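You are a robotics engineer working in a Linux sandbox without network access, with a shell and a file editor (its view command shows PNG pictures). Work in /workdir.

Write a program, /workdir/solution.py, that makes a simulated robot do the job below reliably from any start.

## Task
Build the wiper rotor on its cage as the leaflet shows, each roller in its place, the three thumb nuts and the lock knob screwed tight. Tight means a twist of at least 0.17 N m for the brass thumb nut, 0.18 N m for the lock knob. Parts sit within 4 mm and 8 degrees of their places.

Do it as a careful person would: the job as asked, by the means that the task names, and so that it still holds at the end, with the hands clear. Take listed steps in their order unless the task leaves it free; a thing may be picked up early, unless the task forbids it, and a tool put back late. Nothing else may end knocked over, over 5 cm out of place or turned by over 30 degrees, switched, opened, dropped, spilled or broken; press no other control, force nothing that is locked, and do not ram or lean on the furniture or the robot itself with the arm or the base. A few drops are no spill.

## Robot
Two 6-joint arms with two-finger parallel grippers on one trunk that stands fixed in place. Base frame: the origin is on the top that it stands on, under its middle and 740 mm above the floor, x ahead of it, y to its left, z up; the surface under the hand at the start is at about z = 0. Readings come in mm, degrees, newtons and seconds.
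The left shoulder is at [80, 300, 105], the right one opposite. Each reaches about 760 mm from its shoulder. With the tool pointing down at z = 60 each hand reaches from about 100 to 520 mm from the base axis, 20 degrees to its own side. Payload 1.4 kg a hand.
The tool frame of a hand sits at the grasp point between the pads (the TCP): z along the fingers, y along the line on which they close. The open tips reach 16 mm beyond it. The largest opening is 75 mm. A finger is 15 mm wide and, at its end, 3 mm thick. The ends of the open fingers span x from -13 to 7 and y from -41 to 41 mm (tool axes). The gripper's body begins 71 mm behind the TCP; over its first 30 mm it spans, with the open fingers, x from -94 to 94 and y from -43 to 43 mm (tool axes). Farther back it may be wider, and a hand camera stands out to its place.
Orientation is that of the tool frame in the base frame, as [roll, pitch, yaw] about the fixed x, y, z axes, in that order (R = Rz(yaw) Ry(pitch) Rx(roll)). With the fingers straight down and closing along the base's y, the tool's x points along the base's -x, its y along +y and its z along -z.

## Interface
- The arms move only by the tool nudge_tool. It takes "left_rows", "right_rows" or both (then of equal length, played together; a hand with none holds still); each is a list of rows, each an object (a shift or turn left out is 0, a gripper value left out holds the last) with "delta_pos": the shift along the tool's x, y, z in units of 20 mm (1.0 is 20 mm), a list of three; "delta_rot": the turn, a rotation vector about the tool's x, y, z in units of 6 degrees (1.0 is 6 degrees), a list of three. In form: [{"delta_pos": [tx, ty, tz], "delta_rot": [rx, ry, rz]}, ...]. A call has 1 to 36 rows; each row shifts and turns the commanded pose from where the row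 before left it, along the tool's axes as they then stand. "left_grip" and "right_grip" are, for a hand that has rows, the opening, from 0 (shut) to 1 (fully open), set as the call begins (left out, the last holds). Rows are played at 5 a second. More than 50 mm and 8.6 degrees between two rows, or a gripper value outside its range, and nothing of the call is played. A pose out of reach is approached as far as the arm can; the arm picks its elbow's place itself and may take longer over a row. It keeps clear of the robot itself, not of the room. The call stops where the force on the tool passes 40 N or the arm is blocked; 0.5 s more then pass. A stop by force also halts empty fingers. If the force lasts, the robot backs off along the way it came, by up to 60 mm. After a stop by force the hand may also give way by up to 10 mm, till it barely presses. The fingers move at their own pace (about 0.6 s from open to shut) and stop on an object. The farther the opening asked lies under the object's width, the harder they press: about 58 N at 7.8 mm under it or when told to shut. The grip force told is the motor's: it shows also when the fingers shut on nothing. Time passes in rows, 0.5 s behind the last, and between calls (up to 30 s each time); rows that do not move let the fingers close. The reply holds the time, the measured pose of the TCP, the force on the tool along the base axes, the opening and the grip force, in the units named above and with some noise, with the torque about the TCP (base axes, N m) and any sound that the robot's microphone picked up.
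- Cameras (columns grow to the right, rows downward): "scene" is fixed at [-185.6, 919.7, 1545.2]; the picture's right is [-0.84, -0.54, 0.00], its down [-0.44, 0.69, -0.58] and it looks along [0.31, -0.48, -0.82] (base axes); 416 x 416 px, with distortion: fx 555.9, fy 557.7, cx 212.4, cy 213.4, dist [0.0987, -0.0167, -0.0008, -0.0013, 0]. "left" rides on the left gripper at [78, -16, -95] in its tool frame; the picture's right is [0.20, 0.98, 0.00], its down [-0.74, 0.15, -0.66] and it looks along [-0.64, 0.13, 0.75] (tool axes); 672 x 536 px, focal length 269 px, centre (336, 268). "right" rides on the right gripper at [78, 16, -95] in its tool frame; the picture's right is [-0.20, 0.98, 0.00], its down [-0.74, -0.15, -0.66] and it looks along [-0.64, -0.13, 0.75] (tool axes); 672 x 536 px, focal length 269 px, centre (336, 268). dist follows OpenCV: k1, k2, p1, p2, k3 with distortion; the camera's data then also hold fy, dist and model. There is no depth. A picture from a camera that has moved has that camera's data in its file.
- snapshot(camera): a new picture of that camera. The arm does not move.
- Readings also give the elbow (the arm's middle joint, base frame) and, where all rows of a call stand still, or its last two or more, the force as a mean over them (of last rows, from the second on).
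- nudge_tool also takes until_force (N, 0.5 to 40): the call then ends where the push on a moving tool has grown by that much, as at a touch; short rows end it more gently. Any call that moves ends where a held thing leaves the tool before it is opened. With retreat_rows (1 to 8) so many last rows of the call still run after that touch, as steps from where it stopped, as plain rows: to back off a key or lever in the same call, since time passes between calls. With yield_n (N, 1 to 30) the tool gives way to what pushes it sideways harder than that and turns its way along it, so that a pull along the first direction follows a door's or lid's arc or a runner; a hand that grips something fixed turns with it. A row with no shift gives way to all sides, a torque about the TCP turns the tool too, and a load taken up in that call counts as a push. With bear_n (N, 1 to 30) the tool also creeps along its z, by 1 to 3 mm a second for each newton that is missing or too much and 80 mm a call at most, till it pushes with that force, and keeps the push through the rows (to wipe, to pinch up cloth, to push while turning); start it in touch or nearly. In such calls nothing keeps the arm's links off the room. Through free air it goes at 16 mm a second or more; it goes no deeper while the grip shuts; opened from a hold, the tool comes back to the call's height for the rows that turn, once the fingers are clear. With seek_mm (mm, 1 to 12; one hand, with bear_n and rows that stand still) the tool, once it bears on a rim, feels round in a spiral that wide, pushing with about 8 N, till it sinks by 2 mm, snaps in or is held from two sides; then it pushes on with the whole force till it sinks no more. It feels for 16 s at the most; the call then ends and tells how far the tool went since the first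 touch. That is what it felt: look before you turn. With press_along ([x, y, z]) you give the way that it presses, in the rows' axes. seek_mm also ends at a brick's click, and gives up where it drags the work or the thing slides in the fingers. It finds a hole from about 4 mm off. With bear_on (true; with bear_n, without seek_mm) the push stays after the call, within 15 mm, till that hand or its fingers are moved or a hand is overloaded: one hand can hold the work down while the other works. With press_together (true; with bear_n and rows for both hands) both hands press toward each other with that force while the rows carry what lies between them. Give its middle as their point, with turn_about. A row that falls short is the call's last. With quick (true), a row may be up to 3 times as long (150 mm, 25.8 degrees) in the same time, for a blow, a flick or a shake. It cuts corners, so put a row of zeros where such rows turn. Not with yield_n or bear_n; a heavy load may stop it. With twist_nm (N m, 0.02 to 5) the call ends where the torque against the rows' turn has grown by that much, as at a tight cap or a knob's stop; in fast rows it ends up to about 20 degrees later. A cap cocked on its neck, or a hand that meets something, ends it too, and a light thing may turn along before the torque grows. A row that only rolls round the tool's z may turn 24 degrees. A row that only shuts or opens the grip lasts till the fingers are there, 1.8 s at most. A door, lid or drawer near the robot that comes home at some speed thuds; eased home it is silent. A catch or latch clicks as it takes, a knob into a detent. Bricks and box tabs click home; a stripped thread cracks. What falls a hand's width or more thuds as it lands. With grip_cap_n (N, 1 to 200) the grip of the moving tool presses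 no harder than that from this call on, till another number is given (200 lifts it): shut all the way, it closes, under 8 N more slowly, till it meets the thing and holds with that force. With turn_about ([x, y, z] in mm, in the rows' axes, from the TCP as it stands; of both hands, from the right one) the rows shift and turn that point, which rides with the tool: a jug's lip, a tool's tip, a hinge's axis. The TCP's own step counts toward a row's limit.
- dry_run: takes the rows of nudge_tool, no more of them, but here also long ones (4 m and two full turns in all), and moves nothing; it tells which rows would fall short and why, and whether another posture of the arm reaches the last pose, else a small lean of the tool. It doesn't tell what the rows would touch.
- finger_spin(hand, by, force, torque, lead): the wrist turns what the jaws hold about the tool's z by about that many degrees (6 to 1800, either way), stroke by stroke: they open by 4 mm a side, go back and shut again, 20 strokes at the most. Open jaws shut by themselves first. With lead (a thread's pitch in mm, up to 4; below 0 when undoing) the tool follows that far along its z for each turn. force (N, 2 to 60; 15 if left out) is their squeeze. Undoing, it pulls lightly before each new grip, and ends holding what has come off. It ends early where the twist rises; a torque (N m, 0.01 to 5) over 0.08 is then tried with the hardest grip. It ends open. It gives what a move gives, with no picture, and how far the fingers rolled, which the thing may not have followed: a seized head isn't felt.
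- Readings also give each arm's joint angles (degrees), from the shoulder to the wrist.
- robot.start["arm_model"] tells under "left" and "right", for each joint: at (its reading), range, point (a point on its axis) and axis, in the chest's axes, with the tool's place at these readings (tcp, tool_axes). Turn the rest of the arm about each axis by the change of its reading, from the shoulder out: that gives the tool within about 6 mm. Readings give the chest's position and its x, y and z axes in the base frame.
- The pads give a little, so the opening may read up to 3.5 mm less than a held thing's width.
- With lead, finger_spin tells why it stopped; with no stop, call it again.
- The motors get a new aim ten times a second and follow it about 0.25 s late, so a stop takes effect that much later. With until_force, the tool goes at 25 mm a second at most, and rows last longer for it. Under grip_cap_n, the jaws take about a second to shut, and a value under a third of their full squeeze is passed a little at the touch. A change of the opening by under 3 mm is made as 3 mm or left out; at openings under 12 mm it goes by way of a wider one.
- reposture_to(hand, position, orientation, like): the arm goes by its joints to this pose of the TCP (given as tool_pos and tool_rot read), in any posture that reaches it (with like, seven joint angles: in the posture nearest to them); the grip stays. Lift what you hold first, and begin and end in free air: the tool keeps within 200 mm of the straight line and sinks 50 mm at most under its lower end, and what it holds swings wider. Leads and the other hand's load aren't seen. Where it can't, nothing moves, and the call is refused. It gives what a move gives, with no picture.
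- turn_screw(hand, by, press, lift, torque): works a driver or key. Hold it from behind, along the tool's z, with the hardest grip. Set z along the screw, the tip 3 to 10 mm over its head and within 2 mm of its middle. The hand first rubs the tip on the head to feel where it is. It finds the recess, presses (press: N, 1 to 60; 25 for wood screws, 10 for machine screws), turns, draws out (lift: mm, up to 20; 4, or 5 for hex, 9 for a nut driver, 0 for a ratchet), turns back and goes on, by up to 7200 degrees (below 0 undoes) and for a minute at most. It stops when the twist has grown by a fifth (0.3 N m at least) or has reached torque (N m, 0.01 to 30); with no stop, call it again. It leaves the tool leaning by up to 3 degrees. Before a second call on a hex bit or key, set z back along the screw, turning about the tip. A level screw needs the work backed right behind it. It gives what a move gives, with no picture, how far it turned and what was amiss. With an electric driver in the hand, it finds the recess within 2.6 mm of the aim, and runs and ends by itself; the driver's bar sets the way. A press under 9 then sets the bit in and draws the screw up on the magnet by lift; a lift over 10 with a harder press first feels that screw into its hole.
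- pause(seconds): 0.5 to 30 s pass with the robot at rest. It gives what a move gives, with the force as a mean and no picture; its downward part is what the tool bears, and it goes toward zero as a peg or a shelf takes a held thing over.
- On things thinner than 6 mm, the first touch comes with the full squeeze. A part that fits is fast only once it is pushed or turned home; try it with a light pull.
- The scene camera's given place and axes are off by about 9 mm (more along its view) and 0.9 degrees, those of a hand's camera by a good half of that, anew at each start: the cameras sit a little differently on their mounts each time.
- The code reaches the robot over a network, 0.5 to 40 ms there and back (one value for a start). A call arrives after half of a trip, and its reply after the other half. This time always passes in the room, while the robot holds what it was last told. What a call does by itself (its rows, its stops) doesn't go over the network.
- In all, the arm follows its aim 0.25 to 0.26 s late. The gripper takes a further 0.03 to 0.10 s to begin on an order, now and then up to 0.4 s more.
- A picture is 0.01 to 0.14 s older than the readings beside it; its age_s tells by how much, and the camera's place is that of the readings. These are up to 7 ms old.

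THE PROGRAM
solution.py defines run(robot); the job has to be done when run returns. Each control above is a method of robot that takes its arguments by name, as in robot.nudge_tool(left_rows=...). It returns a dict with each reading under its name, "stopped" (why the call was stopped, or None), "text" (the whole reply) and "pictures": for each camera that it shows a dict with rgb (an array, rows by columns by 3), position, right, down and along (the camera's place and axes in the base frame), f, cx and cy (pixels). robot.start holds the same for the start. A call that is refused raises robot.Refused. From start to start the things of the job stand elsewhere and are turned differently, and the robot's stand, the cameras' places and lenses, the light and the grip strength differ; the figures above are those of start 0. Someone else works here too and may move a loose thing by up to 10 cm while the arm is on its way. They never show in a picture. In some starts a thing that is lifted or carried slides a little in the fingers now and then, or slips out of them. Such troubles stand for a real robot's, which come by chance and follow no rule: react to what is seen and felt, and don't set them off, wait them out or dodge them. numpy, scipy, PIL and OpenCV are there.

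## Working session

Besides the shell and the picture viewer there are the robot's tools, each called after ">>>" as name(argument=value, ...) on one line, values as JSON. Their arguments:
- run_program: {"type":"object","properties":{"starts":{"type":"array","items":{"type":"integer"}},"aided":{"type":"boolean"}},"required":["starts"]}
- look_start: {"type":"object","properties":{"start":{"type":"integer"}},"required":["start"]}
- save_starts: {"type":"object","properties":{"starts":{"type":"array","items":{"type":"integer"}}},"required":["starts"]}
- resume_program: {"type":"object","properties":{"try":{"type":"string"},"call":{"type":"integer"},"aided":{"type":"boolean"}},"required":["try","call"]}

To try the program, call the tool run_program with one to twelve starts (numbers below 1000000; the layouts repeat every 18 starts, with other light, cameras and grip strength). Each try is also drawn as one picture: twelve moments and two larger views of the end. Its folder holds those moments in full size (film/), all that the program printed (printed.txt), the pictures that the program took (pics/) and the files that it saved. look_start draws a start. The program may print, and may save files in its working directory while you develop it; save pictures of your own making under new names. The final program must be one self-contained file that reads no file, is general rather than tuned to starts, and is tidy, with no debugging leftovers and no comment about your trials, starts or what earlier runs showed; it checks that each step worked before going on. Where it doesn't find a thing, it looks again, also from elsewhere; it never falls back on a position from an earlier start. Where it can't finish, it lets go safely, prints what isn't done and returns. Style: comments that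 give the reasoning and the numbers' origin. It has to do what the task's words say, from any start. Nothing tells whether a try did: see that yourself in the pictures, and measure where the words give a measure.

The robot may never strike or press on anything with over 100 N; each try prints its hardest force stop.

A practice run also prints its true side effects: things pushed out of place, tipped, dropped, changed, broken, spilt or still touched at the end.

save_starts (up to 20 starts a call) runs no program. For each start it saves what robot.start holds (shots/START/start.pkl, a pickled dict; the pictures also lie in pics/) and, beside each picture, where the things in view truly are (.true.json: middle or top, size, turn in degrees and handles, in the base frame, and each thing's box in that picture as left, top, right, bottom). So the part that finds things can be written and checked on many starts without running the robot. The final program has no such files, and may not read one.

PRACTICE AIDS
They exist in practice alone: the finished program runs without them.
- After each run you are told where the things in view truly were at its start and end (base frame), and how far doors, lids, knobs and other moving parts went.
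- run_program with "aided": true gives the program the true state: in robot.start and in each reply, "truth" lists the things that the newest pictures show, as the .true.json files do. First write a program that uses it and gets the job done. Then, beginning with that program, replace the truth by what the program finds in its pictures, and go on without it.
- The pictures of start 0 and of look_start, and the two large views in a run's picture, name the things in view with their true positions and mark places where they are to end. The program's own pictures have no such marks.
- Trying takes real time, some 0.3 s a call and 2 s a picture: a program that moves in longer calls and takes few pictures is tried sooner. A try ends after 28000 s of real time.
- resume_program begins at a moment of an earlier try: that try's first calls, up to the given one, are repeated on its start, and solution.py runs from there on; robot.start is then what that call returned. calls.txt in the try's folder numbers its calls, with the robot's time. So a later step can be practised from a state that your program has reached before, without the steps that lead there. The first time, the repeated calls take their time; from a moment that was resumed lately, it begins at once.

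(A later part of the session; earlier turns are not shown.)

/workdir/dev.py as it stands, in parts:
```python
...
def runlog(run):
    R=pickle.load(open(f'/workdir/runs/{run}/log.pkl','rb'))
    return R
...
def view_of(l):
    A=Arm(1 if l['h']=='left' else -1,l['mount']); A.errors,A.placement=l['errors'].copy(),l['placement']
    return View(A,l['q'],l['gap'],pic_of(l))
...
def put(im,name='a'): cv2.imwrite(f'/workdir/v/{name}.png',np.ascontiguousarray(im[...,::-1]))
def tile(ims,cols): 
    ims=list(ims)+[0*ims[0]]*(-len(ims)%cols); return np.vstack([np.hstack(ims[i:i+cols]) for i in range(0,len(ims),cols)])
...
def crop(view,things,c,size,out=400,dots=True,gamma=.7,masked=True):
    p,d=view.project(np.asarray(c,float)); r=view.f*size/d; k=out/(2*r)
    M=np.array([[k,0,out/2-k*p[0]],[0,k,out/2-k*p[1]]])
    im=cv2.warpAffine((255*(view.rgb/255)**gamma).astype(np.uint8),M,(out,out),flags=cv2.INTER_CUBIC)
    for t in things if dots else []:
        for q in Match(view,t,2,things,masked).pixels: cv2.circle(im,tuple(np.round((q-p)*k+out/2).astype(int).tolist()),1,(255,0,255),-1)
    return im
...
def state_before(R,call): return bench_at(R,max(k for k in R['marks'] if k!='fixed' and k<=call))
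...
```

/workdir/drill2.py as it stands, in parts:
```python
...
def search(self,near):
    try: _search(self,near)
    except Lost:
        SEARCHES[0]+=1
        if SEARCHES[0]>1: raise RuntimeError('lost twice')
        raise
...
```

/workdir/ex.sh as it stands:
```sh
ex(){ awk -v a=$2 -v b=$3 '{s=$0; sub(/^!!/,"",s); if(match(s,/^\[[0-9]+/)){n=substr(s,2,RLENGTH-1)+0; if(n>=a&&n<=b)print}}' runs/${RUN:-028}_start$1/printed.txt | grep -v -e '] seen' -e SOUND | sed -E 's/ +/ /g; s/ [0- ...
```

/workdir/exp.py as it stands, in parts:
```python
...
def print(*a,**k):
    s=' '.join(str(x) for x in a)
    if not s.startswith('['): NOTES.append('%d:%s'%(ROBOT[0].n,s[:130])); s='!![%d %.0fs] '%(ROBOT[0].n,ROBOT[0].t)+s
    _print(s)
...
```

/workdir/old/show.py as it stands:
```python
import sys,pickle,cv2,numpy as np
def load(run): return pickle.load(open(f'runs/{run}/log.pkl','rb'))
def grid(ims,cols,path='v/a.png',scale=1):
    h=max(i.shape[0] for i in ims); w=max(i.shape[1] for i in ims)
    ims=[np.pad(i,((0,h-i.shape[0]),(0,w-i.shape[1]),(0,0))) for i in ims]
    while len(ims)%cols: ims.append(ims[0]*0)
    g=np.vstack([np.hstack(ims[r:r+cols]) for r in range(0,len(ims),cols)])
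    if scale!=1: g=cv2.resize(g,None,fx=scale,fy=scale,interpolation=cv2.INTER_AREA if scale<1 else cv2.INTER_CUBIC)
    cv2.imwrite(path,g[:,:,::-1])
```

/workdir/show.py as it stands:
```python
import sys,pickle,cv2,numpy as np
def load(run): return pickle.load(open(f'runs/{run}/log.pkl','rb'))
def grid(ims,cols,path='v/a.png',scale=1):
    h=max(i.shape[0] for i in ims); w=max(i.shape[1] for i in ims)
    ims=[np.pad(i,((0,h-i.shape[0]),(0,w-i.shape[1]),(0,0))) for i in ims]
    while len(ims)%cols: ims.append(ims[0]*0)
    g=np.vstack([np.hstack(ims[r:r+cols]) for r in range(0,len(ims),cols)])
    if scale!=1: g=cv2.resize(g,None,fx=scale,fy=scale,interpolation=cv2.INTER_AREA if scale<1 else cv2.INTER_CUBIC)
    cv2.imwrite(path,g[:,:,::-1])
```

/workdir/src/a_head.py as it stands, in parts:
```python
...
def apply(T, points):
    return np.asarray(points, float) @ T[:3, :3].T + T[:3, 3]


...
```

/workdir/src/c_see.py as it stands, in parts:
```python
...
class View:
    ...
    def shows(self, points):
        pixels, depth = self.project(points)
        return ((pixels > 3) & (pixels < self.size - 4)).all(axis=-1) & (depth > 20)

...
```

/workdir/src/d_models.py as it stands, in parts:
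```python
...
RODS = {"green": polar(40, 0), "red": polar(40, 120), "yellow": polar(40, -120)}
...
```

>>> run_program(starts=[63,64,68,70,71,72,73,74], aided=true)

```text
start 63: the program ran to its end; ended at 2598 s after 1157 calls; force stops 0; side effects: none; picture: runs/031_start63/film.png
truly, at the start (base frame, mm): long roller middle [247.0, 284.0, 21.0], turned -178.0 degrees; short roller middle [236.0, -32.0, 11.0], turned 29.0 degrees; medium roller middle [74.0, 114.0, 16.0], turned -54.0 degrees; short roller middle [229.0, 351.0, 11.0], turned -129.0 degrees; long roller middle [165.0, 69.0, 21.0], turned -80.0 degrees; medium roller middle [324.0, -171.0, 16.0], turned 171.0 degrees; guide ring middle [536.0, -204.0, 4.0], turned -71.0 degrees; medium roller middle [94.0, 3.0, 16.0], turned 122.0 degrees; long roller middle [461.0, 222.0, 21.0], turned 87.0 degrees; medium roller middle [359.0, 215.0, 16.0], turned -119.0 degrees; short roller middle [460.0, 125.0, 11.0], turned -113.0 degrees; drive spider middle [392.0, -489.0, 37.0], turned -178.0 degrees; spreader disc middle [289.0, -316.0, 7.0], turned 11.0 degrees; hex coupling middle [275.0, -194.0, 10.0], turned 79.0 degrees; brass thumb nut middle [248.0, -244.0, 7.0], turned 115.0 degrees; brass thumb nut middle [401.0, 60.0, 7.0], turned 125.0 degrees
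truly, at the end (base frame, mm): long roller middle [247.0, 284.0, 21.0], turned -178.0 degrees; short roller middle [236.0, -32.0, 11.0], turned 29.0 degrees; medium roller middle [74.0, 114.0, 16.0], turned -54.0 degrees; short roller middle [229.0, 351.0, 11.0], turned -129.0 degrees; long roller middle [165.0, 69.0, 21.0], turned -80.0 degrees; medium roller middle [324.0, -171.0, 16.0], turned 171.0 degrees; guide ring middle [536.0, -204.0, 4.0], turned -71.0 degrees; medium roller middle [94.0, 3.0, 16.0], turned 122.0 degrees; long roller middle [461.0, 222.0, 21.0], turned 87.0 degrees; medium roller middle [359.0, 215.0, 16.0], turned -119.0 degrees; short roller middle [460.0, 125.0, 11.0], turned -113.0 degrees; drive spider middle [384.0, -71.0, 193.0], turned -90.0 degrees; spreader disc middle [375.0, -70.0, 191.0], turned 70.0 degrees; hex coupling middle [375.0, -71.0, 207.0], turned 79.0 degrees; brass thumb nut middle [355.0, -35.0, 169.0], turned 140.0 degrees; brass thumb nut middle [355.0, -104.0, 169.0], turned -73.0 degrees
5 0.43] 51.9
[1142 2575s] stroke 21 left -65 felt 4 gap 28.1 tz 0.43 None
[1147 2581s] twists [0.33 0.44 0.27 0.33] 52.2
[1147 2581s] stroke 22 left -87 felt 5 gap 28.1 tz 0.33 None
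[1152 2587s] twists [0.76 0.3  0.25 0.25] 52.4
[1152 2587s] stroke 22 left -109 felt 6 gap 28.1 tz 0.25 None
[1156 2593s] seen 0.9 -5.15
------------------------------------------------------------------------------------------------------------------------------------------------------------------------------------------------------------------------------------------------------------------------------------------------------------------------------------------------------------------------------------------------------------------------------------------------------------------------------------------------------------------------------------------------------------------------------------------------------------------------------------------------------------------------------------------------------------------------------------------------------------------------------------------------------------------------------------------------------------------------------------------------------------------------------------------------------------------------------------------------------------------------------------------------------------------------------------------------------------------------------------------------------------------------------------------------------------------------------------------------------------------------------------------------------------------------------------------------------------------------------------------------------------------------------------------------------------------------------------------------------------------------------------------------------------
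138:SOUND thud
138:Trouble with the thumb nut on the green rod: the right arm was stopped: stopped in row 22 (right hand): the held thing left the to
179:While lowering the thumb nut on the green rod: it does not show between the fingers as it should
976:Trouble in screwing the thumb nut on the yellow rod: the fingers lost it
985:Not sure that the thumb nut on the yellow rod is tight: the fingers slip before they feel it
990:Trouble with the spreader disc on the shaft: it is no longer where it was
1005:SOUND thud
1005:Trouble with the spreader disc on the shaft: the right arm was stopped: stopped in row 8 (right hand): the held thing left the too
t 2598 wall 3867 cpu 255

start 64: the program ran to its end; ended at 1359 s after 530 calls; force stops 0; side effects: none; picture: runs/031_start64/film.png
truly, at the start (base frame, mm): long roller middle [428.0, 90.0, 21.0], turned -12.0 degrees; medium roller middle [448.0, 144.0, 16.0], turned 63.0 degrees; short roller middle [391.0, 178.0, 11.0], turned -167.0 degrees; long roller middle [350.0, 125.0, 21.0], turned 59.0 degrees; medium roller middle [469.0, -61.0, 16.0], turned 49.0 degrees; guide ring middle [479.0, -312.0, 10.0], turned -58.0 degrees; medium roller middle [376.0, 285.0, 16.0], turned 165.0 degrees; long roller middle [267.0, 131.0, 21.0], turned 5.0 degrees; short roller middle [110.0, 106.0, 11.0], turned 124.0 degrees; medium roller middle [68.0, -38.0, 16.0], turned 27.0 degrees; short roller middle [335.0, 53.0, 11.0], turned 38.0 degrees; long roller middle [157.0, 147.0, 21.0], turned -130.0 degrees; drive spider middle [513.0, -488.0, 37.0], turned 53.0 degrees; spreader disc middle [377.0, -456.0, 7.0], turned -80.0 degrees; hex coupling middle [240.0, -117.0, 10.0], turned 154.0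 degrees; brass thumb nut middle [175.0, -183.0, 7.0], turned 84.0 degrees
truly, at the end (base frame, mm): long roller middle [428.0, 90.0, 21.0], turned -12.0 degrees; medium roller middle [448.0, 144.0, 16.0], turned 63.0 degrees; short roller middle [391.0, 178.0, 11.0], turned -167.0 degrees; long roller middle [350.0, 125.0, 21.0], turned 59.0 degrees; medium roller middle [469.0, -61.0, 16.0], turned 49.0 degrees; guide ring middle [479.0, -312.0, 10.0], turned -58.0 degrees; medium roller middle [376.0, 285.0, 16.0], turned 165.0 degrees; long roller middle [267.0, 131.0, 21.0], turned 5.0 degrees; short roller middle [110.0, 106.0, 11.0], turned 124.0 degrees; medium roller middle [68.0, -38.0, 16.0], turned 27.0 degrees; short roller middle [335.0, 53.0, 11.0], turned 38.0 degrees; long roller middle [157.0, 147.0, 21.0], turned -130.0 degrees; drive spider middle [370.0, -128.0, 192.0], turned 150.0 degrees; spreader disc middle [375.0, -119.0, 191.0], turned -24.0 degrees; hex coupling middle [375.0, -119.0, 207.0], turned 141.0 degrees; brass thumb nut middle [355.0, -155.0, 169.0], turned 109.0 degrees
.21 -0.02  0.05]
[448 1131s] on the stud [ 1.73  0.67  0.68 -0.1   0.03 -0.02]
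[452 1137s] seen 0.83 1.06
[452 1137s] stroke right -32 92 55.0 2215
[490 1302s] stroke 91 left 21 felt 0 gap 28.7 tz 0.21 None
[495 1310s] twists [0.12 0.09 0.09 0.13] 51.5
[495 1310s] stroke 23 left -2 felt 0 gap 28.8 tz 0.13 None
[500 1316s] twists [0.12 0.14 0.34 0.24] 52.5
[500 1316s] stroke 22 left 0 felt 1 gap 28.0 tz 0.24 None
[505 1322s] twists [0.1  0.12 0.44 0.45] 52.1
[505 1322s] stroke 22 left -22 felt 2 gap 28.5 tz 0.45 None
[510 1329s] twists [0.13 0.25 0.14 0.18] 51.7
[510 1329s] stroke 22 left -44 felt 2 gap 28.0 tz 0.17 None
[515 1335s] twists [0.18 0.57 0.24 0.33] 51.9
[515 1335s] stroke 22 left -66 felt 3 gap 28.7 tz 0.33 None
[520 1341s] twists [0.15 0.21 0.29 0.3 ] 52.7
[520 1341s] stroke 21 left -88 felt 4 gap 28.2 tz 0.3 None
[525 1347s] twists [0.27 0.19 0.21 0.28] 51.6
[525 1347s] stroke 22 left -110 felt 5 gap 28.1 tz 0.28 None
[529 1354s] seen 0.8 -5.07
------------------------------------------------------------------------------------------------------------------------------------------------------------------------------------------------------------------------------------------------------------------------------------------------------------------------------------------------------------------------------------------------------------------------------------------------------------------------------------------------------------------------------------------------------------------------------------------------------------------------------------------------------------------------------------------------------------------------------------------------------------------------------------------------------------------------------------------------------------------------------------------------------------------------------------------------------------------------------------------------------------------------------------------------------------------------------------------------------------------------------------------------------------------------------------------------------------------------------------------------------------------------------------------------------------------------------------------------------------------------------------------------------------------------------------------------------------------------------------------------------------------------------------------------------------

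t 1359 wall 2085 cpu 127

start 68: the program ran to its end; ended at 1501 s after 609 calls; force stops 0; side effects: none; picture: runs/031_start68/film.png
truly, at the start (base frame, mm): long roller middle [354.0, 431.0, 21.0], turned -59.0 degrees; short roller middle [459.0, 73.0, 11.0], turned -147.0 degrees; medium roller middle [477.0, 224.0, 16.0], turned -47.0 degrees; short roller middle [317.0, 268.0, 11.0], turned 117.0 degrees; long roller middle [215.0, 343.0, 21.0], turned -84.0 degrees; medium roller middle [528.0, -92.0, 16.0], turned 28.0 degrees; guide ring middle [405.0, -210.0, 16.0], turned -70.0 degrees; medium roller middle [342.0, 158.0, 16.0], turned -65.0 degrees; long roller middle [213.0, 162.0, 21.0], turned -81.0 degrees; short roller middle [460.0, 300.0, 11.0], turned 27.0 degrees; medium roller middle [399.0, 335.0, 16.0], turned 146.0 degrees; short roller middle [537.0, 43.0, 11.0], turned 90.0 degrees; long roller middle [492.0, -40.0, 21.0], turned -4.0 degrees; drive spider middle [128.0, -23.0, 37.0], turned 131.0 degrees; spreader disc middle [360.0, -350.0, 7.0], turned -23.0 degrees; hex coupling middle [518.0, -304.0, 10.0], turned 44.0 degrees
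truly, at the end (base frame, mm): long roller middle [354.0, 431.0, 21.0], turned -59.0 degrees; short roller middle [459.0, 73.0, 11.0], turned -147.0 degrees; medium roller middle [477.0, 224.0, 16.0], turned -47.0 degrees; short roller middle [317.0, 268.0, 11.0], turned 117.0 degrees; long roller middle [215.0, 343.0, 21.0], turned -84.0 degrees; medium roller middle [528.0, -92.0, 16.0], turned 28.0 degrees; guide ring middle [405.0, -210.0, 16.0], turned -70.0 degrees; medium roller middle [342.0, 158.0, 16.0], turned -65.0 degrees; long roller middle [213.0, 162.0, 21.0], turned -81.0 degrees; short roller middle [460.0, 300.0, 11.0], turned 27.0 degrees; medium roller middle [399.0, 335.0, 16.0], turned 146.0 degrees; short roller middle [537.0, 43.0, 11.0], turned 90.0 degrees; long roller middle [492.0, -40.0, 21.0], turned -4.0 degrees; drive spider middle [370.0, -29.0, 192.0], turned 150.0 degrees; spreader disc middle [375.0, -20.0, 191.0], turned 31.0 degrees; hex coupling middle [375.0, -21.0, 207.0], turned 78.0 degrees
z 0.13 None
[574 1451s] twists [0.11 0.14 0.09 0.13] 51.2
[574 1451s] stroke 23 left -24 felt 0 gap 28.9 tz 0.13 None
[579 1457s] twists [0.42 0.35 0.46 0.16] 50.8
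[579 1457s] stroke 22 left 0 felt 1 gap 28.1 tz 0.16 None
[584 1463s] twists [0.19 0.23 0.27 0.37] 51.2
[584 1463s] stroke 22 left -22 felt 2 gap 28.6 tz 0.37 None
[589 1470s] twists [0.2  0.36 0.6  0.18] 51.2
[589 1470s] stroke 21 left -43 felt 3 gap 28.1 tz 0.18 None
[594 1476s] twists [0.59 0.24 0.26 0.24] 51.2
[594 1476s] stroke 22 left -65 felt 4 gap 28.1 tz 0.24 None
[599 1482s] twists [0.33 0.51 0.3  0.44] 50.1
[599 1482s] stroke 21 left -86 felt 5 gap 28.6 tz 0.44 None
[604 1488s] twists [0.43 0.47 0.68 0.45] 51.3
[604 1488s] stroke 21 left -107 felt 6 gap 28.6 tz 0.45 None
[608 1495s] seen 0.9 -4.58
------------------------------------------------------------------------------------------------------------------------------------------------------------------------------------------------------------------------------------------------------------------------------------------------------------------------------------------------------------------------------------------------------------------------------------------------------------------------------------------------------------------------------------------------------------------------------------------------------------------------------------------------------------------------------------------------------------------------------------------------------------------------------------------------------------------------------------------------------------------------------------------------------------------------------------------------------------------------------------------------------------------------------------------------------------------------------------------------------------------------------------------------------------------------------------------------------------------------------------------------------------------------------------------------------------------------------------------------------------------------------------------------------------------------------------------------------------------------------------------------------------------------------------------------------------
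258:Trouble with the thumb nut on the red rod: the left arm would come too near the robot's body
259:Trouble with the thumb nut on the red rod: the left arm would come too near the robot's body
t 1501 wall 2276 cpu 151

start 70: the program crashed; ended at 1477 s after 311 calls; force stops 0; side effects: none; picture: runs/031_start70/film.png
truly, at the start (base frame, mm): long roller middle [257.0, 318.0, 21.0], turned -9.0 degrees; medium roller middle [130.0, 241.0, 16.0], turned -142.0 degrees; short roller middle [161.0, 148.0, 11.0], turned 116.0 degrees; long roller middle [233.0, -134.0, 21.0], turned -126.0 degrees; medium roller middle [436.0, -1.0, 16.0], turned -26.0 degrees; guide ring middle [371.0, -247.0, 16.0], turned -71.0 degrees; medium roller middle [326.0, 131.0, 16.0], turned 74.0 degrees; long roller middle [277.0, 183.0, 21.0], turned -77.0 degrees; short roller middle [202.0, 157.0, 11.0], turned 95.0 degrees; medium roller middle [430.0, -47.0, 16.0], turned -140.0 degrees; short roller middle [209.0, 25.0, 11.0], turned 123.0 degrees; long roller middle [389.0, 54.0, 21.0], turned -25.0 degrees; drive spider middle [530.0, -325.0, 37.0], turned 25.0 degrees; spreader disc middle [136.0, -442.0, 7.0], turned 53.0 degrees; hex coupling middle [216.0, -73.0, 10.0], turned 176.0 degrees; brass thumb nut middle [200.0, 107.0, 7.0], turned 92.0 degrees
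truly, at the end (base frame, mm): long roller middle [257.0, 318.0, 21.0], turned -9.0 degrees; short roller middle [228.0, -183.0, 11.0], turned -71.0 degrees; medium roller middle [130.0, 241.0, 16.0], turned -142.0 degrees; short roller middle [161.0, 148.0, 11.0], turned 116.0 degrees; guide ring middle [362.0, -285.0, 16.0], turned -64.0 degrees; medium roller middle [326.0, 131.0, 16.0], turned 74.0 degrees; long roller middle [277.0, 183.0, 21.0], turned -77.0 degrees; short roller middle [202.0, 157.0, 11.0], turned 95.0 degrees; short roller middle [209.0, 25.0, 11.0], turned 123.0 degrees; long roller middle [389.0, 54.0, 21.0], turned -25.0 degrees; drive spider middle [399.0, -218.0, 49.0], turned 128.0 degrees; spreader disc middle [136.0, -442.0, 7.0], turned 53.0 degrees; hex coupling middle [216.0, -73.0, 10.0], turned 176.0 degrees; brass thumb nut middle [200.0, 107.0, 7.0], turned 92.0 degrees; brass thumb nut middle [181.0, -211.0, 7.0], turned -98.0 degrees; brass thumb nut middle [426.0, -376.0, 7.0], turned -93.0 degrees
--------------------------------------------------------------------------------------------------------------------------------------------------------------------------------------------------------------------------------------------------------------------------------------------------------------------------------------------------------------------------------------------------------------------------------------------------------------------------------------------------------------------------------------------------------------------------------------------------------------------------------------------------------------------------------------------
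81:Trouble with the drive spider on the rods: TEST DROP at [ 383. -146.  237.]
135:SOUND thud
136:Trouble with the drive spider on the rods: TEST DROP at [ 389. -340.  194.]
160:SOUND thud
161:Trouble with the drive spider on the rods: TEST DROP at [ 372. -210.  229.]
208:Trouble with the drive spider on the rods: not to be found: drive spider
208:Trouble with the drive spider on the rods: none is known to be on the table
258:Trouble with the drive spider on the rods: no hand can get at it
t 1476 wall 2724 cpu 993
Traceback (most recent call last):
  File "solution.py", line 2570, in search
    try: _search(self,near)
         ~~~~~~~^^^^^^^^^^^
  File "solution.py", line 1871, in search
    raise Lost("not to be found: " + ", ".join(kind.name for kind in self.missing()))
<run_path>.Lost: not to be found: drive spider

During handling of the above exception, another exception occurred:

Traceback (most recent call last):
  File "solution.py", line 2540, in run
    try: job(Timed(robot))
         ~~~^^^^^^^^^^^^^^
  File "solution.py", line 2466, in run
    part = mount(bench, step)
  File "solution.py", line 2424, in mount
    part = None if action is bring and (bench.active.held or bench.pending) else action(bench, step)
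                                                                                 ~~~~~~^^^^^^^^^^^^^
  File "solution.py", line 2414, in take_stock
    bench.search(near)
    ~~~~~~~~~~~~^^^^^^
  File "solution.py", line 2573, in search
    if SEARCHES[0]>1: raise RuntimeError('lost twice')
                      ^^^^^^^^^^^^^^^^^^^^^^^^^^^^^^^^
RuntimeError: lost twice

start 71: the program ran to its end; ended at 1554 s after 548 calls; force stops 0; side effects: none; picture: runs/031_start71/film.png
truly, at the start (base frame, mm): long roller middle [480.0, 117.0, 21.0], turned 116.0 degrees; short roller middle [286.0, 47.0, 11.0], turned 111.0 degrees; medium roller middle [515.0, -188.0, 16.0], turned 10.0 degrees; short roller middle [351.0, -114.0, 11.0], turned 21.0 degrees; long roller middle [161.0, -109.0, 21.0], turned 151.0 degrees; medium roller middle [403.0, -114.0, 16.0], turned 98.0 degrees; guide ring middle [535.0, -373.0, 4.0], turned -77.0 degrees; medium roller middle [256.0, 105.0, 16.0], turned 32.0 degrees; long roller middle [354.0, 15.0, 21.0], turned 33.0 degrees; short roller middle [371.0, 130.0, 11.0], turned 154.0 degrees; medium roller middle [93.0, -76.0, 16.0], turned -145.0 degrees; short roller middle [450.0, -175.0, 11.0], turned 45.0 degrees; long roller middle [464.0, -256.0, 21.0], turned -58.0 degrees; drive spider middle [555.0, -508.0, 37.0], turned 84.0 degrees; spreader disc middle [112.0, -451.0, 7.0], turned 104.0 degrees; hex coupling middle [300.0, -141.0, 10.0], turned 1.0 degrees
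truly, at the end (base frame, mm): long roller middle [480.0, 117.0, 21.0], turned 116.0 degrees; short roller middle [286.0, 47.0, 11.0], turned 111.0 degrees; medium roller middle [515.0, -188.0, 16.0], turned 10.0 degrees; short roller middle [351.0, -114.0, 11.0], turned 21.0 degrees; long roller middle [161.0, -109.0, 21.0], turned 151.0 degrees; medium roller middle [405.0, -113.0, 16.0], turned 106.0 degrees; guide ring middle [535.0, -373.0, 4.0], turned -77.0 degrees; medium roller middle [256.0, 105.0, 16.0], turned 32.0 degrees; long roller middle [354.0, 15.0, 21.0], turned 33.0 degrees; short roller middle [371.0, 130.0, 11.0], turned 154.0 degrees; medium roller middle [93.0, -76.0, 16.0], turned -145.0 degrees; short roller middle [450.0, -175.0, 11.0], turned 45.0 degrees; long roller middle [464.0, -256.0, 21.0], turned -58.0 degrees; drive spider middle [371.0, -278.0, 193.0], turned 150.0 degrees; spreader disc middle [376.0, -270.0, 191.0], turned 155.0 degrees; hex coupling middle [376.0, -270.0, 207.0], turned 81.0 degrees
s [0.24 0.17 0.16 0.5 ] 51.7
[523 1519s] stroke 22 left -22 felt 2 gap 28.1 tz 0.5 None
[528 1525s] twists [0.49 0.24 0.47 0.29] 51.9
[528 1525s] stroke 22 left -44 felt 3 gap 28.5 tz 0.29 None
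[533 1531s] twists [0.2  0.18 0.37 0.35] 52.0
[533 1531s] stroke 21 left -66 felt 4 gap 28.1 tz 0.35 None
[538 1537s] twists [0.18 0.18 0.2  0.45] 52.0
[538 1537s] stroke 22 left -88 felt 5 gap 28.1 tz 0.45 None
[543 1543s] twists [0.15 0.49 0.24 0.32] 52.5
[543 1543s] stroke 22 left -110 felt 6 gap 28.1 tz 0.32 None
[547 1549s] seen 0.71 -5.19
------------------------------------------------------------------------------------------------------------------------------------------------------------------------------------------------------------------------------------------------------------------------------------------------------------------------------------------------------------------------------------------------------------------------------------------------------------------------------------------------------------------------------------------------------------------------------------------------------------------------------------------------------------------------------------------------------------------------------------------------------------------------------------------------------------------------------------------------------------------------------------------------------------------------------------------------------------------------------------------------------------------------------------------------------------------------------------------------------------------------------------------------------------------------------------------------------------------------------------------------------------------------------------------------------------------------------------------------------------------------------------------------------------------------------------------------------------------------------------------------------------------------------------------------------------
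293:SOUND thud
294:Trouble with the spreader disc on the shaft: TEST DROP at [ 256. -461.  169.]
325:Trouble with the hex coupling on the shaft: it is no longer where it was
341:SOUND thud
342:Trouble with the hex coupling on the shaft: TEST DROP at [ 366. -135.  198.]
359:Trouble with the hex coupling on the shaft: the fingers missed it
412:SOUND thud
413:Trouble with the lock knob on the shaft: TEST DROP at [ 283. -439.  290.]
t 1554 wall 2398 cpu 400

start 72: the program crashed; ended at 1191 s after 267 calls; force stops 0; side effects: none; picture: runs/031_start72/film.png
truly, at the start (base frame, mm): long roller middle [256.0, 218.0, 21.0], turned 140.0 degrees; short roller middle [345.0, 316.0, 11.0], turned 153.0 degrees; medium roller middle [330.0, 409.0, 16.0], turned 103.0 degrees; short roller middle [213.0, -44.0, 11.0], turned 20.0 degrees; medium roller middle [132.0, 189.0, 16.0], turned 154.0 degrees; guide ring middle [394.0, -294.0, 15.0], turned -66.0 degrees; medium roller middle [231.0, 34.0, 16.0], turned 15.0 degrees; long roller middle [311.0, 134.0, 21.0], turned 160.0 degrees; short roller middle [461.0, 159.0, 11.0], turned 16.0 degrees; medium roller middle [264.0, -26.0, 16.0], turned -12.0 degrees; short roller middle [461.0, 39.0, 11.0], turned 15.0 degrees; long roller middle [400.0, 37.0, 21.0], turned -132.0 degrees; drive spider middle [312.0, -516.0, 37.0], turned 174.0 degrees; spreader disc middle [163.0, -189.0, 7.0], turned -171.0 degrees; hex coupling middle [492.0, -68.0, 10.0], turned 35.0 degrees; brass thumb nut middle [578.0, -365.0, 7.0], turned 165.0 degrees
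truly, at the end (base frame, mm): long roller middle [256.0, 218.0, 21.0], turned 140.0 degrees; short roller middle [345.0, 316.0, 11.0], turned 153.0 degrees; medium roller middle [330.0, 409.0, 16.0], turned 103.0 degrees; short roller middle [213.0, -44.0, 11.0], turned 20.0 degrees; long roller middle [301.0, 263.0, 21.0], turned -12.0 degrees; medium roller middle [132.0, 189.0, 16.0], turned 154.0 degrees; guide ring middle [391.0, -295.0, 14.0], turned -66.0 degrees; medium roller middle [231.0, 34.0, 16.0], turned 15.0 degrees; long roller middle [311.0, 134.0, 21.0], turned 160.0 degrees; short roller middle [461.0, 159.0, 11.0], turned 16.0 degrees; medium roller middle [264.0, -26.0, 16.0], turned -12.0 degrees; short roller middle [461.0, 39.0, 11.0], turned 15.0 degrees; long roller middle [400.0, 37.0, 21.0], turned -132.0 degrees; drive spider middle [406.0, -314.0, 54.0], turned -137.0 degrees; spreader disc middle [163.0, -189.0, 7.0], turned -171.0 degrees; hex coupling middle [492.0, -68.0, 10.0], turned 35.0 degrees
---------------------------------------------------------------------------------------------------------------------------------------------------------------------------------------------------------------------------------------------------------------------------------------------------------------------------------------------------------------------------------------------------------------------------------------------------------------------------------------------------------------------------------------------------------------------------------------------------------------------------------------------------------------------------------------------
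75:Trouble with the drive spider on the rods: TEST DROP at [ 372. -394.  174.]
99:SOUND thud
100:Trouble with the drive spider on the rods: TEST DROP at [ 389. -334.  183.]
124:SOUND thud
125:Trouble with the drive spider on the rods: TEST DROP at [ 388. -247.  218.]
181:Trouble with the drive spider on the rods: not to be found: drive spider
181:Trouble with the drive spider on the rods: none is known to be on the table
211:Trouble with the drive spider on the rods: no hand can get at it
t 1191 wall 2292 cpu 782
Traceback (most recent call last):
  File "solution.py", line 2570, in search
    try: _search(self,near)
         ~~~~~~~^^^^^^^^^^^
  File "solution.py", line 1871, in search
    raise Lost("not to be found: " + ", ".join(kind.name for kind in self.missing()))
<run_path>.Lost: not to be found: drive spider

During handling of the above exception, another exception occurred:

Traceback (most recent call last):
  File "solution.py", line 2540, in run
    try: job(Timed(robot))
         ~~~^^^^^^^^^^^^^^
  File "solution.py", line 2466, in run
    part = mount(bench, step)
  File "solution.py", line 2424, in mount
    part = None if action is bring and (bench.active.held or bench.pending) else action(bench, step)
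                                                                                 ~~~~~~^^^^^^^^^^^^^
  File "solution.py", line 2414, in take_stock
    bench.search(near)
    ~~~~~~~~~~~~^^^^^^
  File "solution.py", line 2573, in search
    if SEARCHES[0]>1: raise RuntimeError('lost twice')
                      ^^^^^^^^^^^^^^^^^^^^^^^^^^^^^^^^
RuntimeError: lost twice

start 73: the program crashed; ended at 980 s after 220 calls; force stops 0; side effects: none; picture: runs/031_start73/film.png
truly, at the start (base frame, mm): long roller middle [466.0, 21.0, 21.0], turned -30.0 degrees; short roller middle [317.0, 381.0, 11.0], turned 141.0 degrees; medium roller middle [160.0, 389.0, 16.0], turned -125.0 degrees; short roller middle [295.0, 257.0, 11.0], turned -47.0 degrees; long roller middle [419.0, 225.0, 21.0], turned -121.0 degrees; medium roller middle [272.0, -73.0, 16.0], turned 115.0 degrees; guide ring middle [421.0, -162.0, 16.0], turned -78.0 degrees; medium roller middle [439.0, 354.0, 16.0], turned 84.0 degrees; long roller middle [461.0, 212.0, 21.0], turned 9.0 degrees; short roller middle [206.0, 10.0, 11.0], turned -97.0 degrees; medium roller middle [334.0, 158.0, 16.0], turned -121.0 degrees; short roller middle [435.0, 466.0, 11.0], turned 117.0 degrees; long roller middle [401.0, 300.0, 21.0], turned 71.0 degrees; drive spider middle [265.0, -298.0, 37.0], turned 145.0 degrees; spreader disc middle [139.0, -68.0, 7.0], turned -118.0 degrees; hex coupling middle [221.0, -35.0, 10.0], turned 54.0 degrees
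truly, at the end (base frame, mm): long roller middle [466.0, 21.0, 21.0], turned -30.0 degrees; short roller middle [317.0, 381.0, 11.0], turned 141.0 degrees; medium roller middle [160.0, 389.0, 16.0], turned -125.0 degrees; short roller middle [295.0, 257.0, 11.0], turned -47.0 degrees; long roller middle [419.0, 225.0, 21.0], turned -121.0 degrees; medium roller middle [272.0, -73.0, 16.0], turned 115.0 degrees; guide ring middle [421.0, -162.0, 16.0], turned -78.0 degrees; medium roller middle [439.0, 354.0, 16.0], turned 84.0 degrees; long roller middle [461.0, 212.0, 21.0], turned 9.0 degrees; short roller middle [206.0, 10.0, 11.0], turned -97.0 degrees; medium roller middle [334.0, 158.0, 16.0], turned -121.0 degrees; short roller middle [435.0, 466.0, 11.0], turned 117.0 degrees; long roller middle [401.0, 300.0, 21.0], turned 71.0 degrees; drive spider middle [278.0, -81.0, 33.0], turned 67.0 degrees; spreader disc middle [139.0, -68.0, 7.0], turned -118.0 degrees; hex coupling middle [221.0, -35.0, 10.0], turned 54.0 degrees
----------------------------------------------------------------------------------------------------------------------------------------------------------------------------------------------------------------------------------------------------------------------------------------------------------------------------------------------------------------------------------------------------------------------------------------------------------------------------------------------------------------------------------------------------------------------------------------------------------------------------------------------------------------------------------------------------------------------------------------------------------------------
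74:SOUND thud
75:Trouble with the drive spider on the rods: TEST DROP at [ 328. -198.  198.]
100:Trouble with the drive spider on the rods: TEST DROP at [ 346. -180.  203.]
122:SOUND thud
123:Trouble with the drive spider on the rods: TEST DROP at [349. -36. 233.]
168:Trouble with the drive spider on the rods: not to be found: drive spider
168:Trouble with the drive spider on the rods: none is known to be on the table
t 980 wall 1932 cpu 652
Traceback (most recent call last):
  File "solution.py", line 2570, in search
    try: _search(self,near)
         ~~~~~~~^^^^^^^^^^^
  File "solution.py", line 1871, in search
    raise Lost("not to be found: " + ", ".join(kind.name for kind in self.missing()))
<run_path>.Lost: not to be found: drive spider

During handling of the above exception, another exception occurred:

Traceback (most recent call last):
  File "solution.py", line 2540, in run
    try: job(Timed(robot))
         ~~~^^^^^^^^^^^^^^
  File "solution.py", line 2466, in run
    part = mount(bench, step)
  File "solution.py", line 2424, in mount
    part = None if action is bring and (bench.active.held or bench.pending) else action(bench, step)
                                                                                 ~~~~~~^^^^^^^^^^^^^
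  File "solution.py", line 2414, in take_stock
    bench.search(near)
    ~~~~~~~~~~~~^^^^^^
  File "solution.py", line 2573, in search
    if SEARCHES[0]>1: raise RuntimeError('lost twice')
                      ^^^^^^^^^^^^^^^^^^^^^^^^^^^^^^^^
RuntimeError: lost twice

start 74: the program ran to its end; ended at 2403 s after 693 calls; force stops 0; side effects: none; picture: runs/031_start74/film.png
truly, at the start (base frame, mm): long roller middle [263.0, 151.0, 21.0], turned -126.0 degrees; short roller middle [466.0, -90.0, 11.0], turned 110.0 degrees; medium roller middle [195.0, -12.0, 16.0], turned -38.0 degrees; short roller middle [68.0, 52.0, 11.0], turned -79.0 degrees; long roller middle [115.0, 103.0, 21.0], turned 25.0 degrees; medium roller middle [184.0, -199.0, 16.0], turned -127.0 degrees; guide ring middle [338.0, -382.0, 11.0], turned -61.0 degrees; medium roller middle [250.0, 58.0, 16.0], turned 137.0 degrees; long roller middle [436.0, 106.0, 21.0], turned 114.0 degrees; medium roller middle [480.0, 76.0, 16.0], turned 177.0 degrees; short roller middle [248.0, -122.0, 11.0], turned 169.0 degrees; long roller middle [366.0, -34.0, 21.0], turned 5.0 degrees; drive spider middle [461.0, -539.0, 37.0], turned -122.0 degrees; spreader disc middle [346.0, -514.0, 7.0], turned -89.0 degrees; brass thumb nut middle [505.0, -31.0, 7.0], turned -170.0 degrees; brass thumb nut middle [281.0, -282.0, 7.0], turned -105.0 degrees
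truly, at the end (base frame, mm): long roller middle [263.0, 151.0, 21.0], turned -126.0 degrees; short roller middle [466.0, -90.0, 11.0], turned 110.0 degrees; medium roller middle [195.0, -12.0, 16.0], turned -38.0 degrees; short roller middle [68.0, 52.0, 11.0], turned -79.0 degrees; long roller middle [115.0, 103.0, 21.0], turned 25.0 degrees; medium roller middle [184.0, -199.0, 16.0], turned -127.0 degrees; guide ring middle [338.0, -382.0, 11.0], turned -61.0 degrees; medium roller middle [250.0, 58.0, 16.0], turned 137.0 degrees; short roller middle [248.0, -122.0, 11.0], turned 169.0 degrees; long roller middle [366.0, -34.0, 21.0], turned 5.0 degrees; drive spider middle [384.0, -169.0, 193.0], turned -90.0 degrees; spreader disc middle [375.0, -169.0, 191.0], turned 4.0 degrees; hex coupling middle [375.0, -169.0, 207.0], turned 19.0 degrees; brass thumb nut middle [415.0, -170.0, 169.0], turned 140.0 degrees; brass thumb nut middle [271.0, -290.0, 7.0], turned -105.0 degrees; lock knob middle [375.0, -169.0, 225.0], turned -62.0 degrees
.19 None
[673 2374s] twists [0.4  0.23 0.24 0.43] 50.1
[673 2374s] stroke 22 left -44 felt 3 gap 28.0 tz 0.43 None
[678 2380s] twists [0.23 0.6  0.21 0.31] 49.4
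[678 2380s] stroke 22 left -66 felt 4 gap 28.8 tz 0.31 None
[683 2386s] twists [0.31 0.32 0.75 0.36] 50.4
[683 2386s] stroke 21 left -87 felt 5 gap 28.1 tz 0.36 None
[688 2392s] twists [0.34 0.46 0.25 0.34] 50.4
[688 2392s] stroke 21 left -109 felt 6 gap 28.1 tz 0.34 None
[692 2398s] seen 0.9 -4.44
------------------------------------------------------------------------------------------------------------------------------------------------------------------------------------------------------------------------------------------------------------------------------------------------------------------------------------------------------------------------------------------------------------------------------------------------------------------------------------------------------------------------------------------------------------------------------------------------------------------------------------------------------------------------------------------------------------------------------------------------------------------------------------------------------------------------------------------------------------------------------------------------------------------------------------------------------------------------------------------------------------------------------------------------------------------------------------------------------------------------------------------------------------------------------------------------------------------------------------------------------------------------------------------------------------------------------------------------------------------------------------------------------------------------------------------------------------------------------------------------------------------------------------------------------------
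285:Trouble with the drive spider on the rods: TEST DROP at [299. -35. 232.]
322:SOUND thud
323:Trouble with the thumb nut on the green rod: TEST DROP at [ 274. -291.  141.]
472:Trouble with the spreader disc on the shaft: TEST DROP at [ 415. -404.  137.]
509:Trouble with the spreader disc on the shaft: TEST DROP at [ 322. -511.  133.]
547:Trouble with the hex coupling on the shaft: TEST DROP at [ 263. -400.  121.]
587:SOUND thud
588:Trouble with the lock knob on the shaft: TEST DROP at [ 307. -306.  159.]
t 2403 wall 3864 cpu 1033
```

```bash
cd /workdir; python3 - <<'E'
import re
for s in (63,64,68,71,74):
    o=''
    for x in open(f'runs/031_start{s}/printed.txt').read().split('-----')[0].split('\n'):
        m=re.search(r'stroke (left|right) (\S+) (\S+) (\S+) (\S+)',x)
        if m: o+=f'\n{s} {m[1][0]}{m[4][:2]} {m[5][:4]}:'
        m=re.search(r'twists \[(.*)\] (\S+)',x)
        if m: o+=' %d'%(100*max(map(float,m[1].split())))
        if 'screwing' in x or 'Not sure' in x: o+=' !!'
    print(o,end='')
E
echo; . ex.sh; export RUN=031; ex 63 130 200 | grep -v -e twists -e "stroke [0-9]"; grep -e "seen" -e MARK runs/031_start63/printed.txt | head -30
```

```text
63 l55 2140: 9 23 38 25 26 48 21 44
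63 l55 2140: 19 37 24 38 49 22 52
63 r42 2140: 5 7 4 4 5 6 3 6 6 4 5 4 6 4 6 6 5 4
63 r42 838.: 3 2 9 8 8 7 6 3 6 8 3 5 6 5 3 5 3 7 7
63 r42 1559: 5 4 7 4 7 4 4 5 3 8 6 5 5 5 4 7 8 6
63 r42 0: 6 4 7 6 4 3 7 8 7 4 6 8 6 6 6 3 7
63 r42 2213: !! !!
63 r55 2215: 23 28 55 41 75 44 76
64 r20 2140: 9 14 35 19 27 31 24 31
64 l55 2140: 8 40 18 18 35 31 48
64 r42 2140: 17 24 28 36 48 37 33 30
64 r55 2215: 13 34 45 25 56 30 28
68 l55 2140: 10 20 18 31 32 35 22 39 42
68 l42 2140: 26 41 19 33 33 34
68 r42 2140: 7 8 19 21 20 42 41 48 40 40 47
68 l55 2215: 13 14 46 37 60 59 51 68
71 r16 2140: 16 41 52 48 48 35 34
71 r55 2215: 14 34 50 49 37 45 49
74 r20 2140: 9 24 20 37 37 41 46 36 36
74 r55 2215: 14 45 34 43 60 75 46
[130] lower -10.5 [ 1.92 -0. 0.29 0.65 -1.6 -0.52] [-2.1 -0.7 1.1]
[132] lower -10.5 [ 2.87 -1.93 0.34 0.58 -1.81 -0.89] [0.1 1.2 3.7]
[134] lower -10.5 [ 2.74 -1.1 0.27 0.41 -1.64 -0.74] [-2.5 -0.2 5.1]
[136] lower -10.5 [ 2.76 -1.45 0.51 0.4 -1.84 -0.93] [-1.1 0.7 4.2]
!![137] thumb nut on the green rod: it would not go on
!![138] thumb nut on the green rod: the right arm was stopped: stopped in row 22 (right hand): the held thing left the tool; the commanded pose is now the measured one
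[148] found thumb nut 0.9 180.0 [ 535.83 -359.89 5.05]
[148] way right -5.82 30.0 0.0 [ 236.91 -150.2 0.18] None
[152] pick fit thumb nut 0.95 0.94 [2.04 2.43 0.04 0. 0. 0. ]
[156] shut 20.4 [-0.39 -0.42 -1.86] [0.02 0.34 0.38] None
[161] gauge 0.94 0.94 [-0.22 -0.23 1.18 0.23 -0.43 0. ] [ 0.69 0.47 -0.3 -0.12 0.09 0.03]
[163] lower -10.5 [-0.37 0.26 -0.39 0.64 -1.25 0.11] [-0.3 0.8 3.6]
[165] lower -10.5 [ 2.36 -0.17 -6.56 0.02 -1.08 -0.13] [1.3 0.9 1.5]
[166] gauge 0.51 0.73 [ 2.02 0.14 4.49 0.33 23.19 -0.22] [ 0.13 0.58 -0.31 -0.09 0.02 -0.03]
[166] on the stud [ 4.48 0.4 3.1 0.23 22.12 -0.37]
[170] gauge 0.63 0.63 [-0. -0.03 -2.52 -0.28 1.87 -0.02] [ 0.22 0.15 -0.88 -0.23 -0.07 0. ]
[172] lower -10.5 [ 3.24 1.34 -1.44 0.91 -1.52 -0.36] [ 1.4 -0.2 2. ]
[174] lower -10.5 [ 3.17 -0.04 -0.43 0.87 -1.62 -0.65] [1. 0.6 2.5]
[176] lower -10.5 [ 2. 1.45 -0.01 0.79 -1.42 -0.42] [ 0.1 -0.6 2.2]
[178] lower -10.5 [-4.76 -1.39 -5.78 -0.37 0.35 0.01] [-3.9 0. 3.1]
[179] gauge 0.0 0.0 [0. 0. 0. 0. 0. 0.] [-0.32 0.4 0.09 -0.2 0.12 0.18]
!![179] While lowering the thumb nut on the green rod: it does not show between the fingers as it should
[182] gauge 0.54 0.94 [-0.5 -4.42 -1.32 22.9 -5.31 0.31] [-0.1 0.24 -0.76 0.09 0.12 -0.04]
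[185] gauge 0.92 0.92 [ 0.1 -0.18 0.71 0.08 -0.07 0. ] [ 0.5 0.22 -0.29 -0.11 0.13 0.05]
[189] lower -10.5 [-0.17 0.07 -5.42 0.32 -0.66 -0.17] [1.4 1.2 3.6]
[190] gauge 0.52 0.52 [-0.24 -0.19 0.67 0.23 -0.34 0.01] [ 0.04 0.54 -0.21 -0.1 0.04 -0.05]
[190] on the stud [-0.44 0.21 0.47 0.46 -0.96 -0.22]
[194] stroke left -104 -68 55.0 2140
[66 173s] MARK the drive spider on the rods
[82 229s] seen 0.81 0.61
[82 229s] MARK the thumb nut on the green rod
[140 395s] seen -0.01 -1.92
[194 558s] seen 0.86 -0.3
[361 876s] seen 0.93 -6.91
[361 876s] MARK the thumb nut on the red rod
[382 928s] seen 0.92 -0.43
[456 1142s] seen 0.98 -6.65
[456 1142s] MARK the thumb nut on the yellow rod
[486 1221s] seen 0.5 -1.61
[488 1225s] seen 0.5 -7.08
[490 1230s] seen 0.41 -7.13
[493 1242s] seen 0.54 -7.25
[622 1519s] seen 0.52 -1.64
[624 1523s] seen 0.45 -7.1
[626 1528s] seen 0.51 -3.87
[739 1714s] seen 0.44 -1.62
[741 1718s] seen 0.43 -7.31
[743 1723s] seen 0.44 -1.87
[863 1952s] seen 0.46 -1.44
[865 1956s] seen 0.44 -7.37
[867 1962s] seen 0.5 -7.07
[958 2082s] seen 0.49 -1.75
[960 2086s] seen 0.4 -7.44
[962 2091s] seen 0.45 -0.05
[978 2148s] seen 0.48 -1.18
[980 2152s] seen 0.4 -7.07
[982 2157s] seen 0.52 -7.15
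[985 2169s] seen 0.52 -6.91
```

```bash
cd /workdir; . ex.sh; export RUN=031; ex 63 82 131; ex 63 456 493;  export OMP_NUM_THREADS=1; cat > t5.py <<'E'
from dev import *
R=runlog('031_start63'); b=state_before(R,486); L=[l for l in R['log'] if 456<l['call']<494 or 140<l['call']<149]; print([(l['call'],l['h'][0]) for l in L])
ims=[]
for l in L:
    v=view_of(l); t=[t for t in l['truth'] if 'nut' in t['name']]
    print(l['call'],[(t['centre'],t['tilt']) for t in t])
    w=(apply(v.tool,[0,0,10]) if l['held'] else np.r_[RODS['yellow'][:2],170] if l['call']>480 else apply(b.base,[535.8,-359.9,7]))
    if v.shows(w): im=crop(v,[],w,30,260,gamma=.8); cv2.putText(im,str(l['call']),(3,14),0,.5,(255,255,0),1); ims.append(im)
put(tile(ims[:15],5))
E
python3 t5.py
```

```text
[82] MARK the thumb nut on the green rod
[82] way right -5.38 30.0 0.0 [407.7 68.49 0.03] None
[84] pick fit thumb nut 0.95 0.95 [ 1.74 1.52 -0.1 0. -0. 0. ]
[87] shut 20.4 [-1.2 -0.33 -0.94] [-0.79 -0.75 0.16] None
[91] gauge 0.78 0.78 [ 0.04 -0.03 1.27 0.23 -0.15 -0. ] [ 0.49 -0.24 -0.57 0.02 0.02 0.07]
[93] lower -10.5 [ 0.63 1.28 -0.97 0.66 -1.12 -0.16] [0. 1.1 3. ]
[95] lower -10.5 [ 1. 1.91 -0.98 0.77 -1.41 -0.22] [ 0.3 -0.3 3.8]
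[97] lower -10.5 [ 2.29 0.02 -6.51 -0.02 -1.15 -0.57] [4.4 2.3 2.7]
[98] gauge 0.56 0.76 [-0.76 -0.02 5.16 2.28 23.25 -0.98] [ 0.45 -0.47 -0.83 -0. -0.04 0.07]
[98] on the stud [ 2.05 -0.29 3.43 2.14 22.07 -1.49]
[102] gauge 0.58 0.58 [ 0.09 0.06 1.33 0.27 -0.06 0. ] [ 0.13 -0.29 -0.95 0.1 -0.14 -0. ]
[106] lower -10.5 [ 1.57 0.07 1.09 0.77 -1.74 -0.49] [0.4 2. 2.5]
[108] lower -10.5 [ 2.17 -0.37 0.68 0.54 -1.48 -0.52] [-1.1 0.2 3.4]
[110] lower -10.5 [ 2.07 -0.34 0.64 0.73 -1.55 -0.49] [-1.4 -0.5 3.5]
[112] lower -10.5 [ 2.08 -0.4 0.71 0.52 -1.68 -0.71] [-1.2 0.4 3.7]
[115] gauge 0.59 0.59 [-0.03 0.02 0.3 0.74 0.36 -0.01] [ 0.34 -0.26 -0.9 0.08 -0.16 0.03]
[119] lower -10.5 [ 2.13 -0.66 0.55 0.64 -1.7 -0.74] [1. 1.4 3. ]
[121] lower -10.5 [ 2.65 -1.35 0.61 0.4 -1.74 -0.97] [1.2 1.1 2.1]
[123] lower -10.5 [ 2.22 -0.23 0.34 0.74 -1.58 -0.68] [-1.1 0.4 3.8]
[125] lower -10.5 [ 1.93 -0.38 0.55 0.54 -1.82 -0.81] [-1. 0. 2.7]
[128] gauge 0.61 0.61 [-0.2 0. 0.29 1.16 0.08 0. ] [ 0.21 -0.2 -0.74 0.07 -0.14 0.02]
[130] lower -10.5 [ 1.92 -0. 0.29 0.65 -1.6 -0.52] [-2.1 -0.7 1.1]
[456] MARK the thumb nut on the yellow rod
[456] way right -14.82 45.0 180.0 [ 535.83 -359.89 14.05] (array([ 352.16, -451.32, 12.47]), 96.40028708632661)
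[459] pick fit thumb nut 0.91 0.81 [ 0.23 -0.43 0.76 0. 0. 0. ]
[462] shut 20.4 [-0.32 0.06 -1.91] [ 0.41 -0.33 0.06] None
[465] set down (np.float64(0.4412612804245537), np.float64(23.310082705465106)) [-0.2 -0.2 4. ]
[471] found thumb nut 0.67 90.0 [ 351.05 -458.3 12.01]
[471] way right -13.38 35.0 90.0 [ 349.14 -467.09 12.01] None
[473] pick fit thumb nut 0.65 0.56 [-0.18 0.26 0.08 0. -0. -2.13]
[476] shut 20.7 [-0.6 -0.16 -0.71] [0.48 0.08 0.56] None
[479] gauge 0.81 0.81 [ 0.48 0.52 -0.6 0.07 -1.45 -0.01] [ 0.23 -0.06 -0.79 -0.02 -0.11 0.01]
[481] lower -10.5 [ 0.37 -0.23 -8.66 0.31 -0.46 -0.27] [ 0.6 -0.2 1.3]
[482] gauge 0.73 0.73 [ 0.08 0.1 0.66 -1.99 -0.57 0.01] [-0.42 0.57 -1. -0.01 -0.05 0.12]
[482] on the stud [-0.17 0.69 -3.41 -1.68 -1.08 -0.12]
[493] stroke right -36 100 42.0 2140
[(142, 'r'), (144, 'r'), (146, 'r'), (148, 'r'), (459, 'r'), (469, 'r'), (471, 'r'), (473, 'r'), (479, 'r'), (482, 'r'), (486, 'r'), (488, 'r'), (490, 'r'), (493, 'l')]
142 []
144 []
146 []
148 []
459 [([355.0, -35.0, 169.0], 0), ([521.0, -369.0, 7.0], 180)]
469 [([355.0, -35.0, 169.0], 0), ([336.0, -462.0, 11.0], 90)]
471 [([355.0, -35.0, 169.0], 0), ([336.0, -462.0, 11.0], 90)]
473 [([355.0, -35.0, 169.0], 0), ([336.0, -462.0, 11.0], 90)]
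479 []
482 []
486 []
488 []
490 [([355.0, -35.0, 169.0], 0), ([355.0, -105.0, 169.0], 180)]
493 [([355.0, -35.0, 169.0], 0), ([355.0, -105.0, 169.0], 180)]
```

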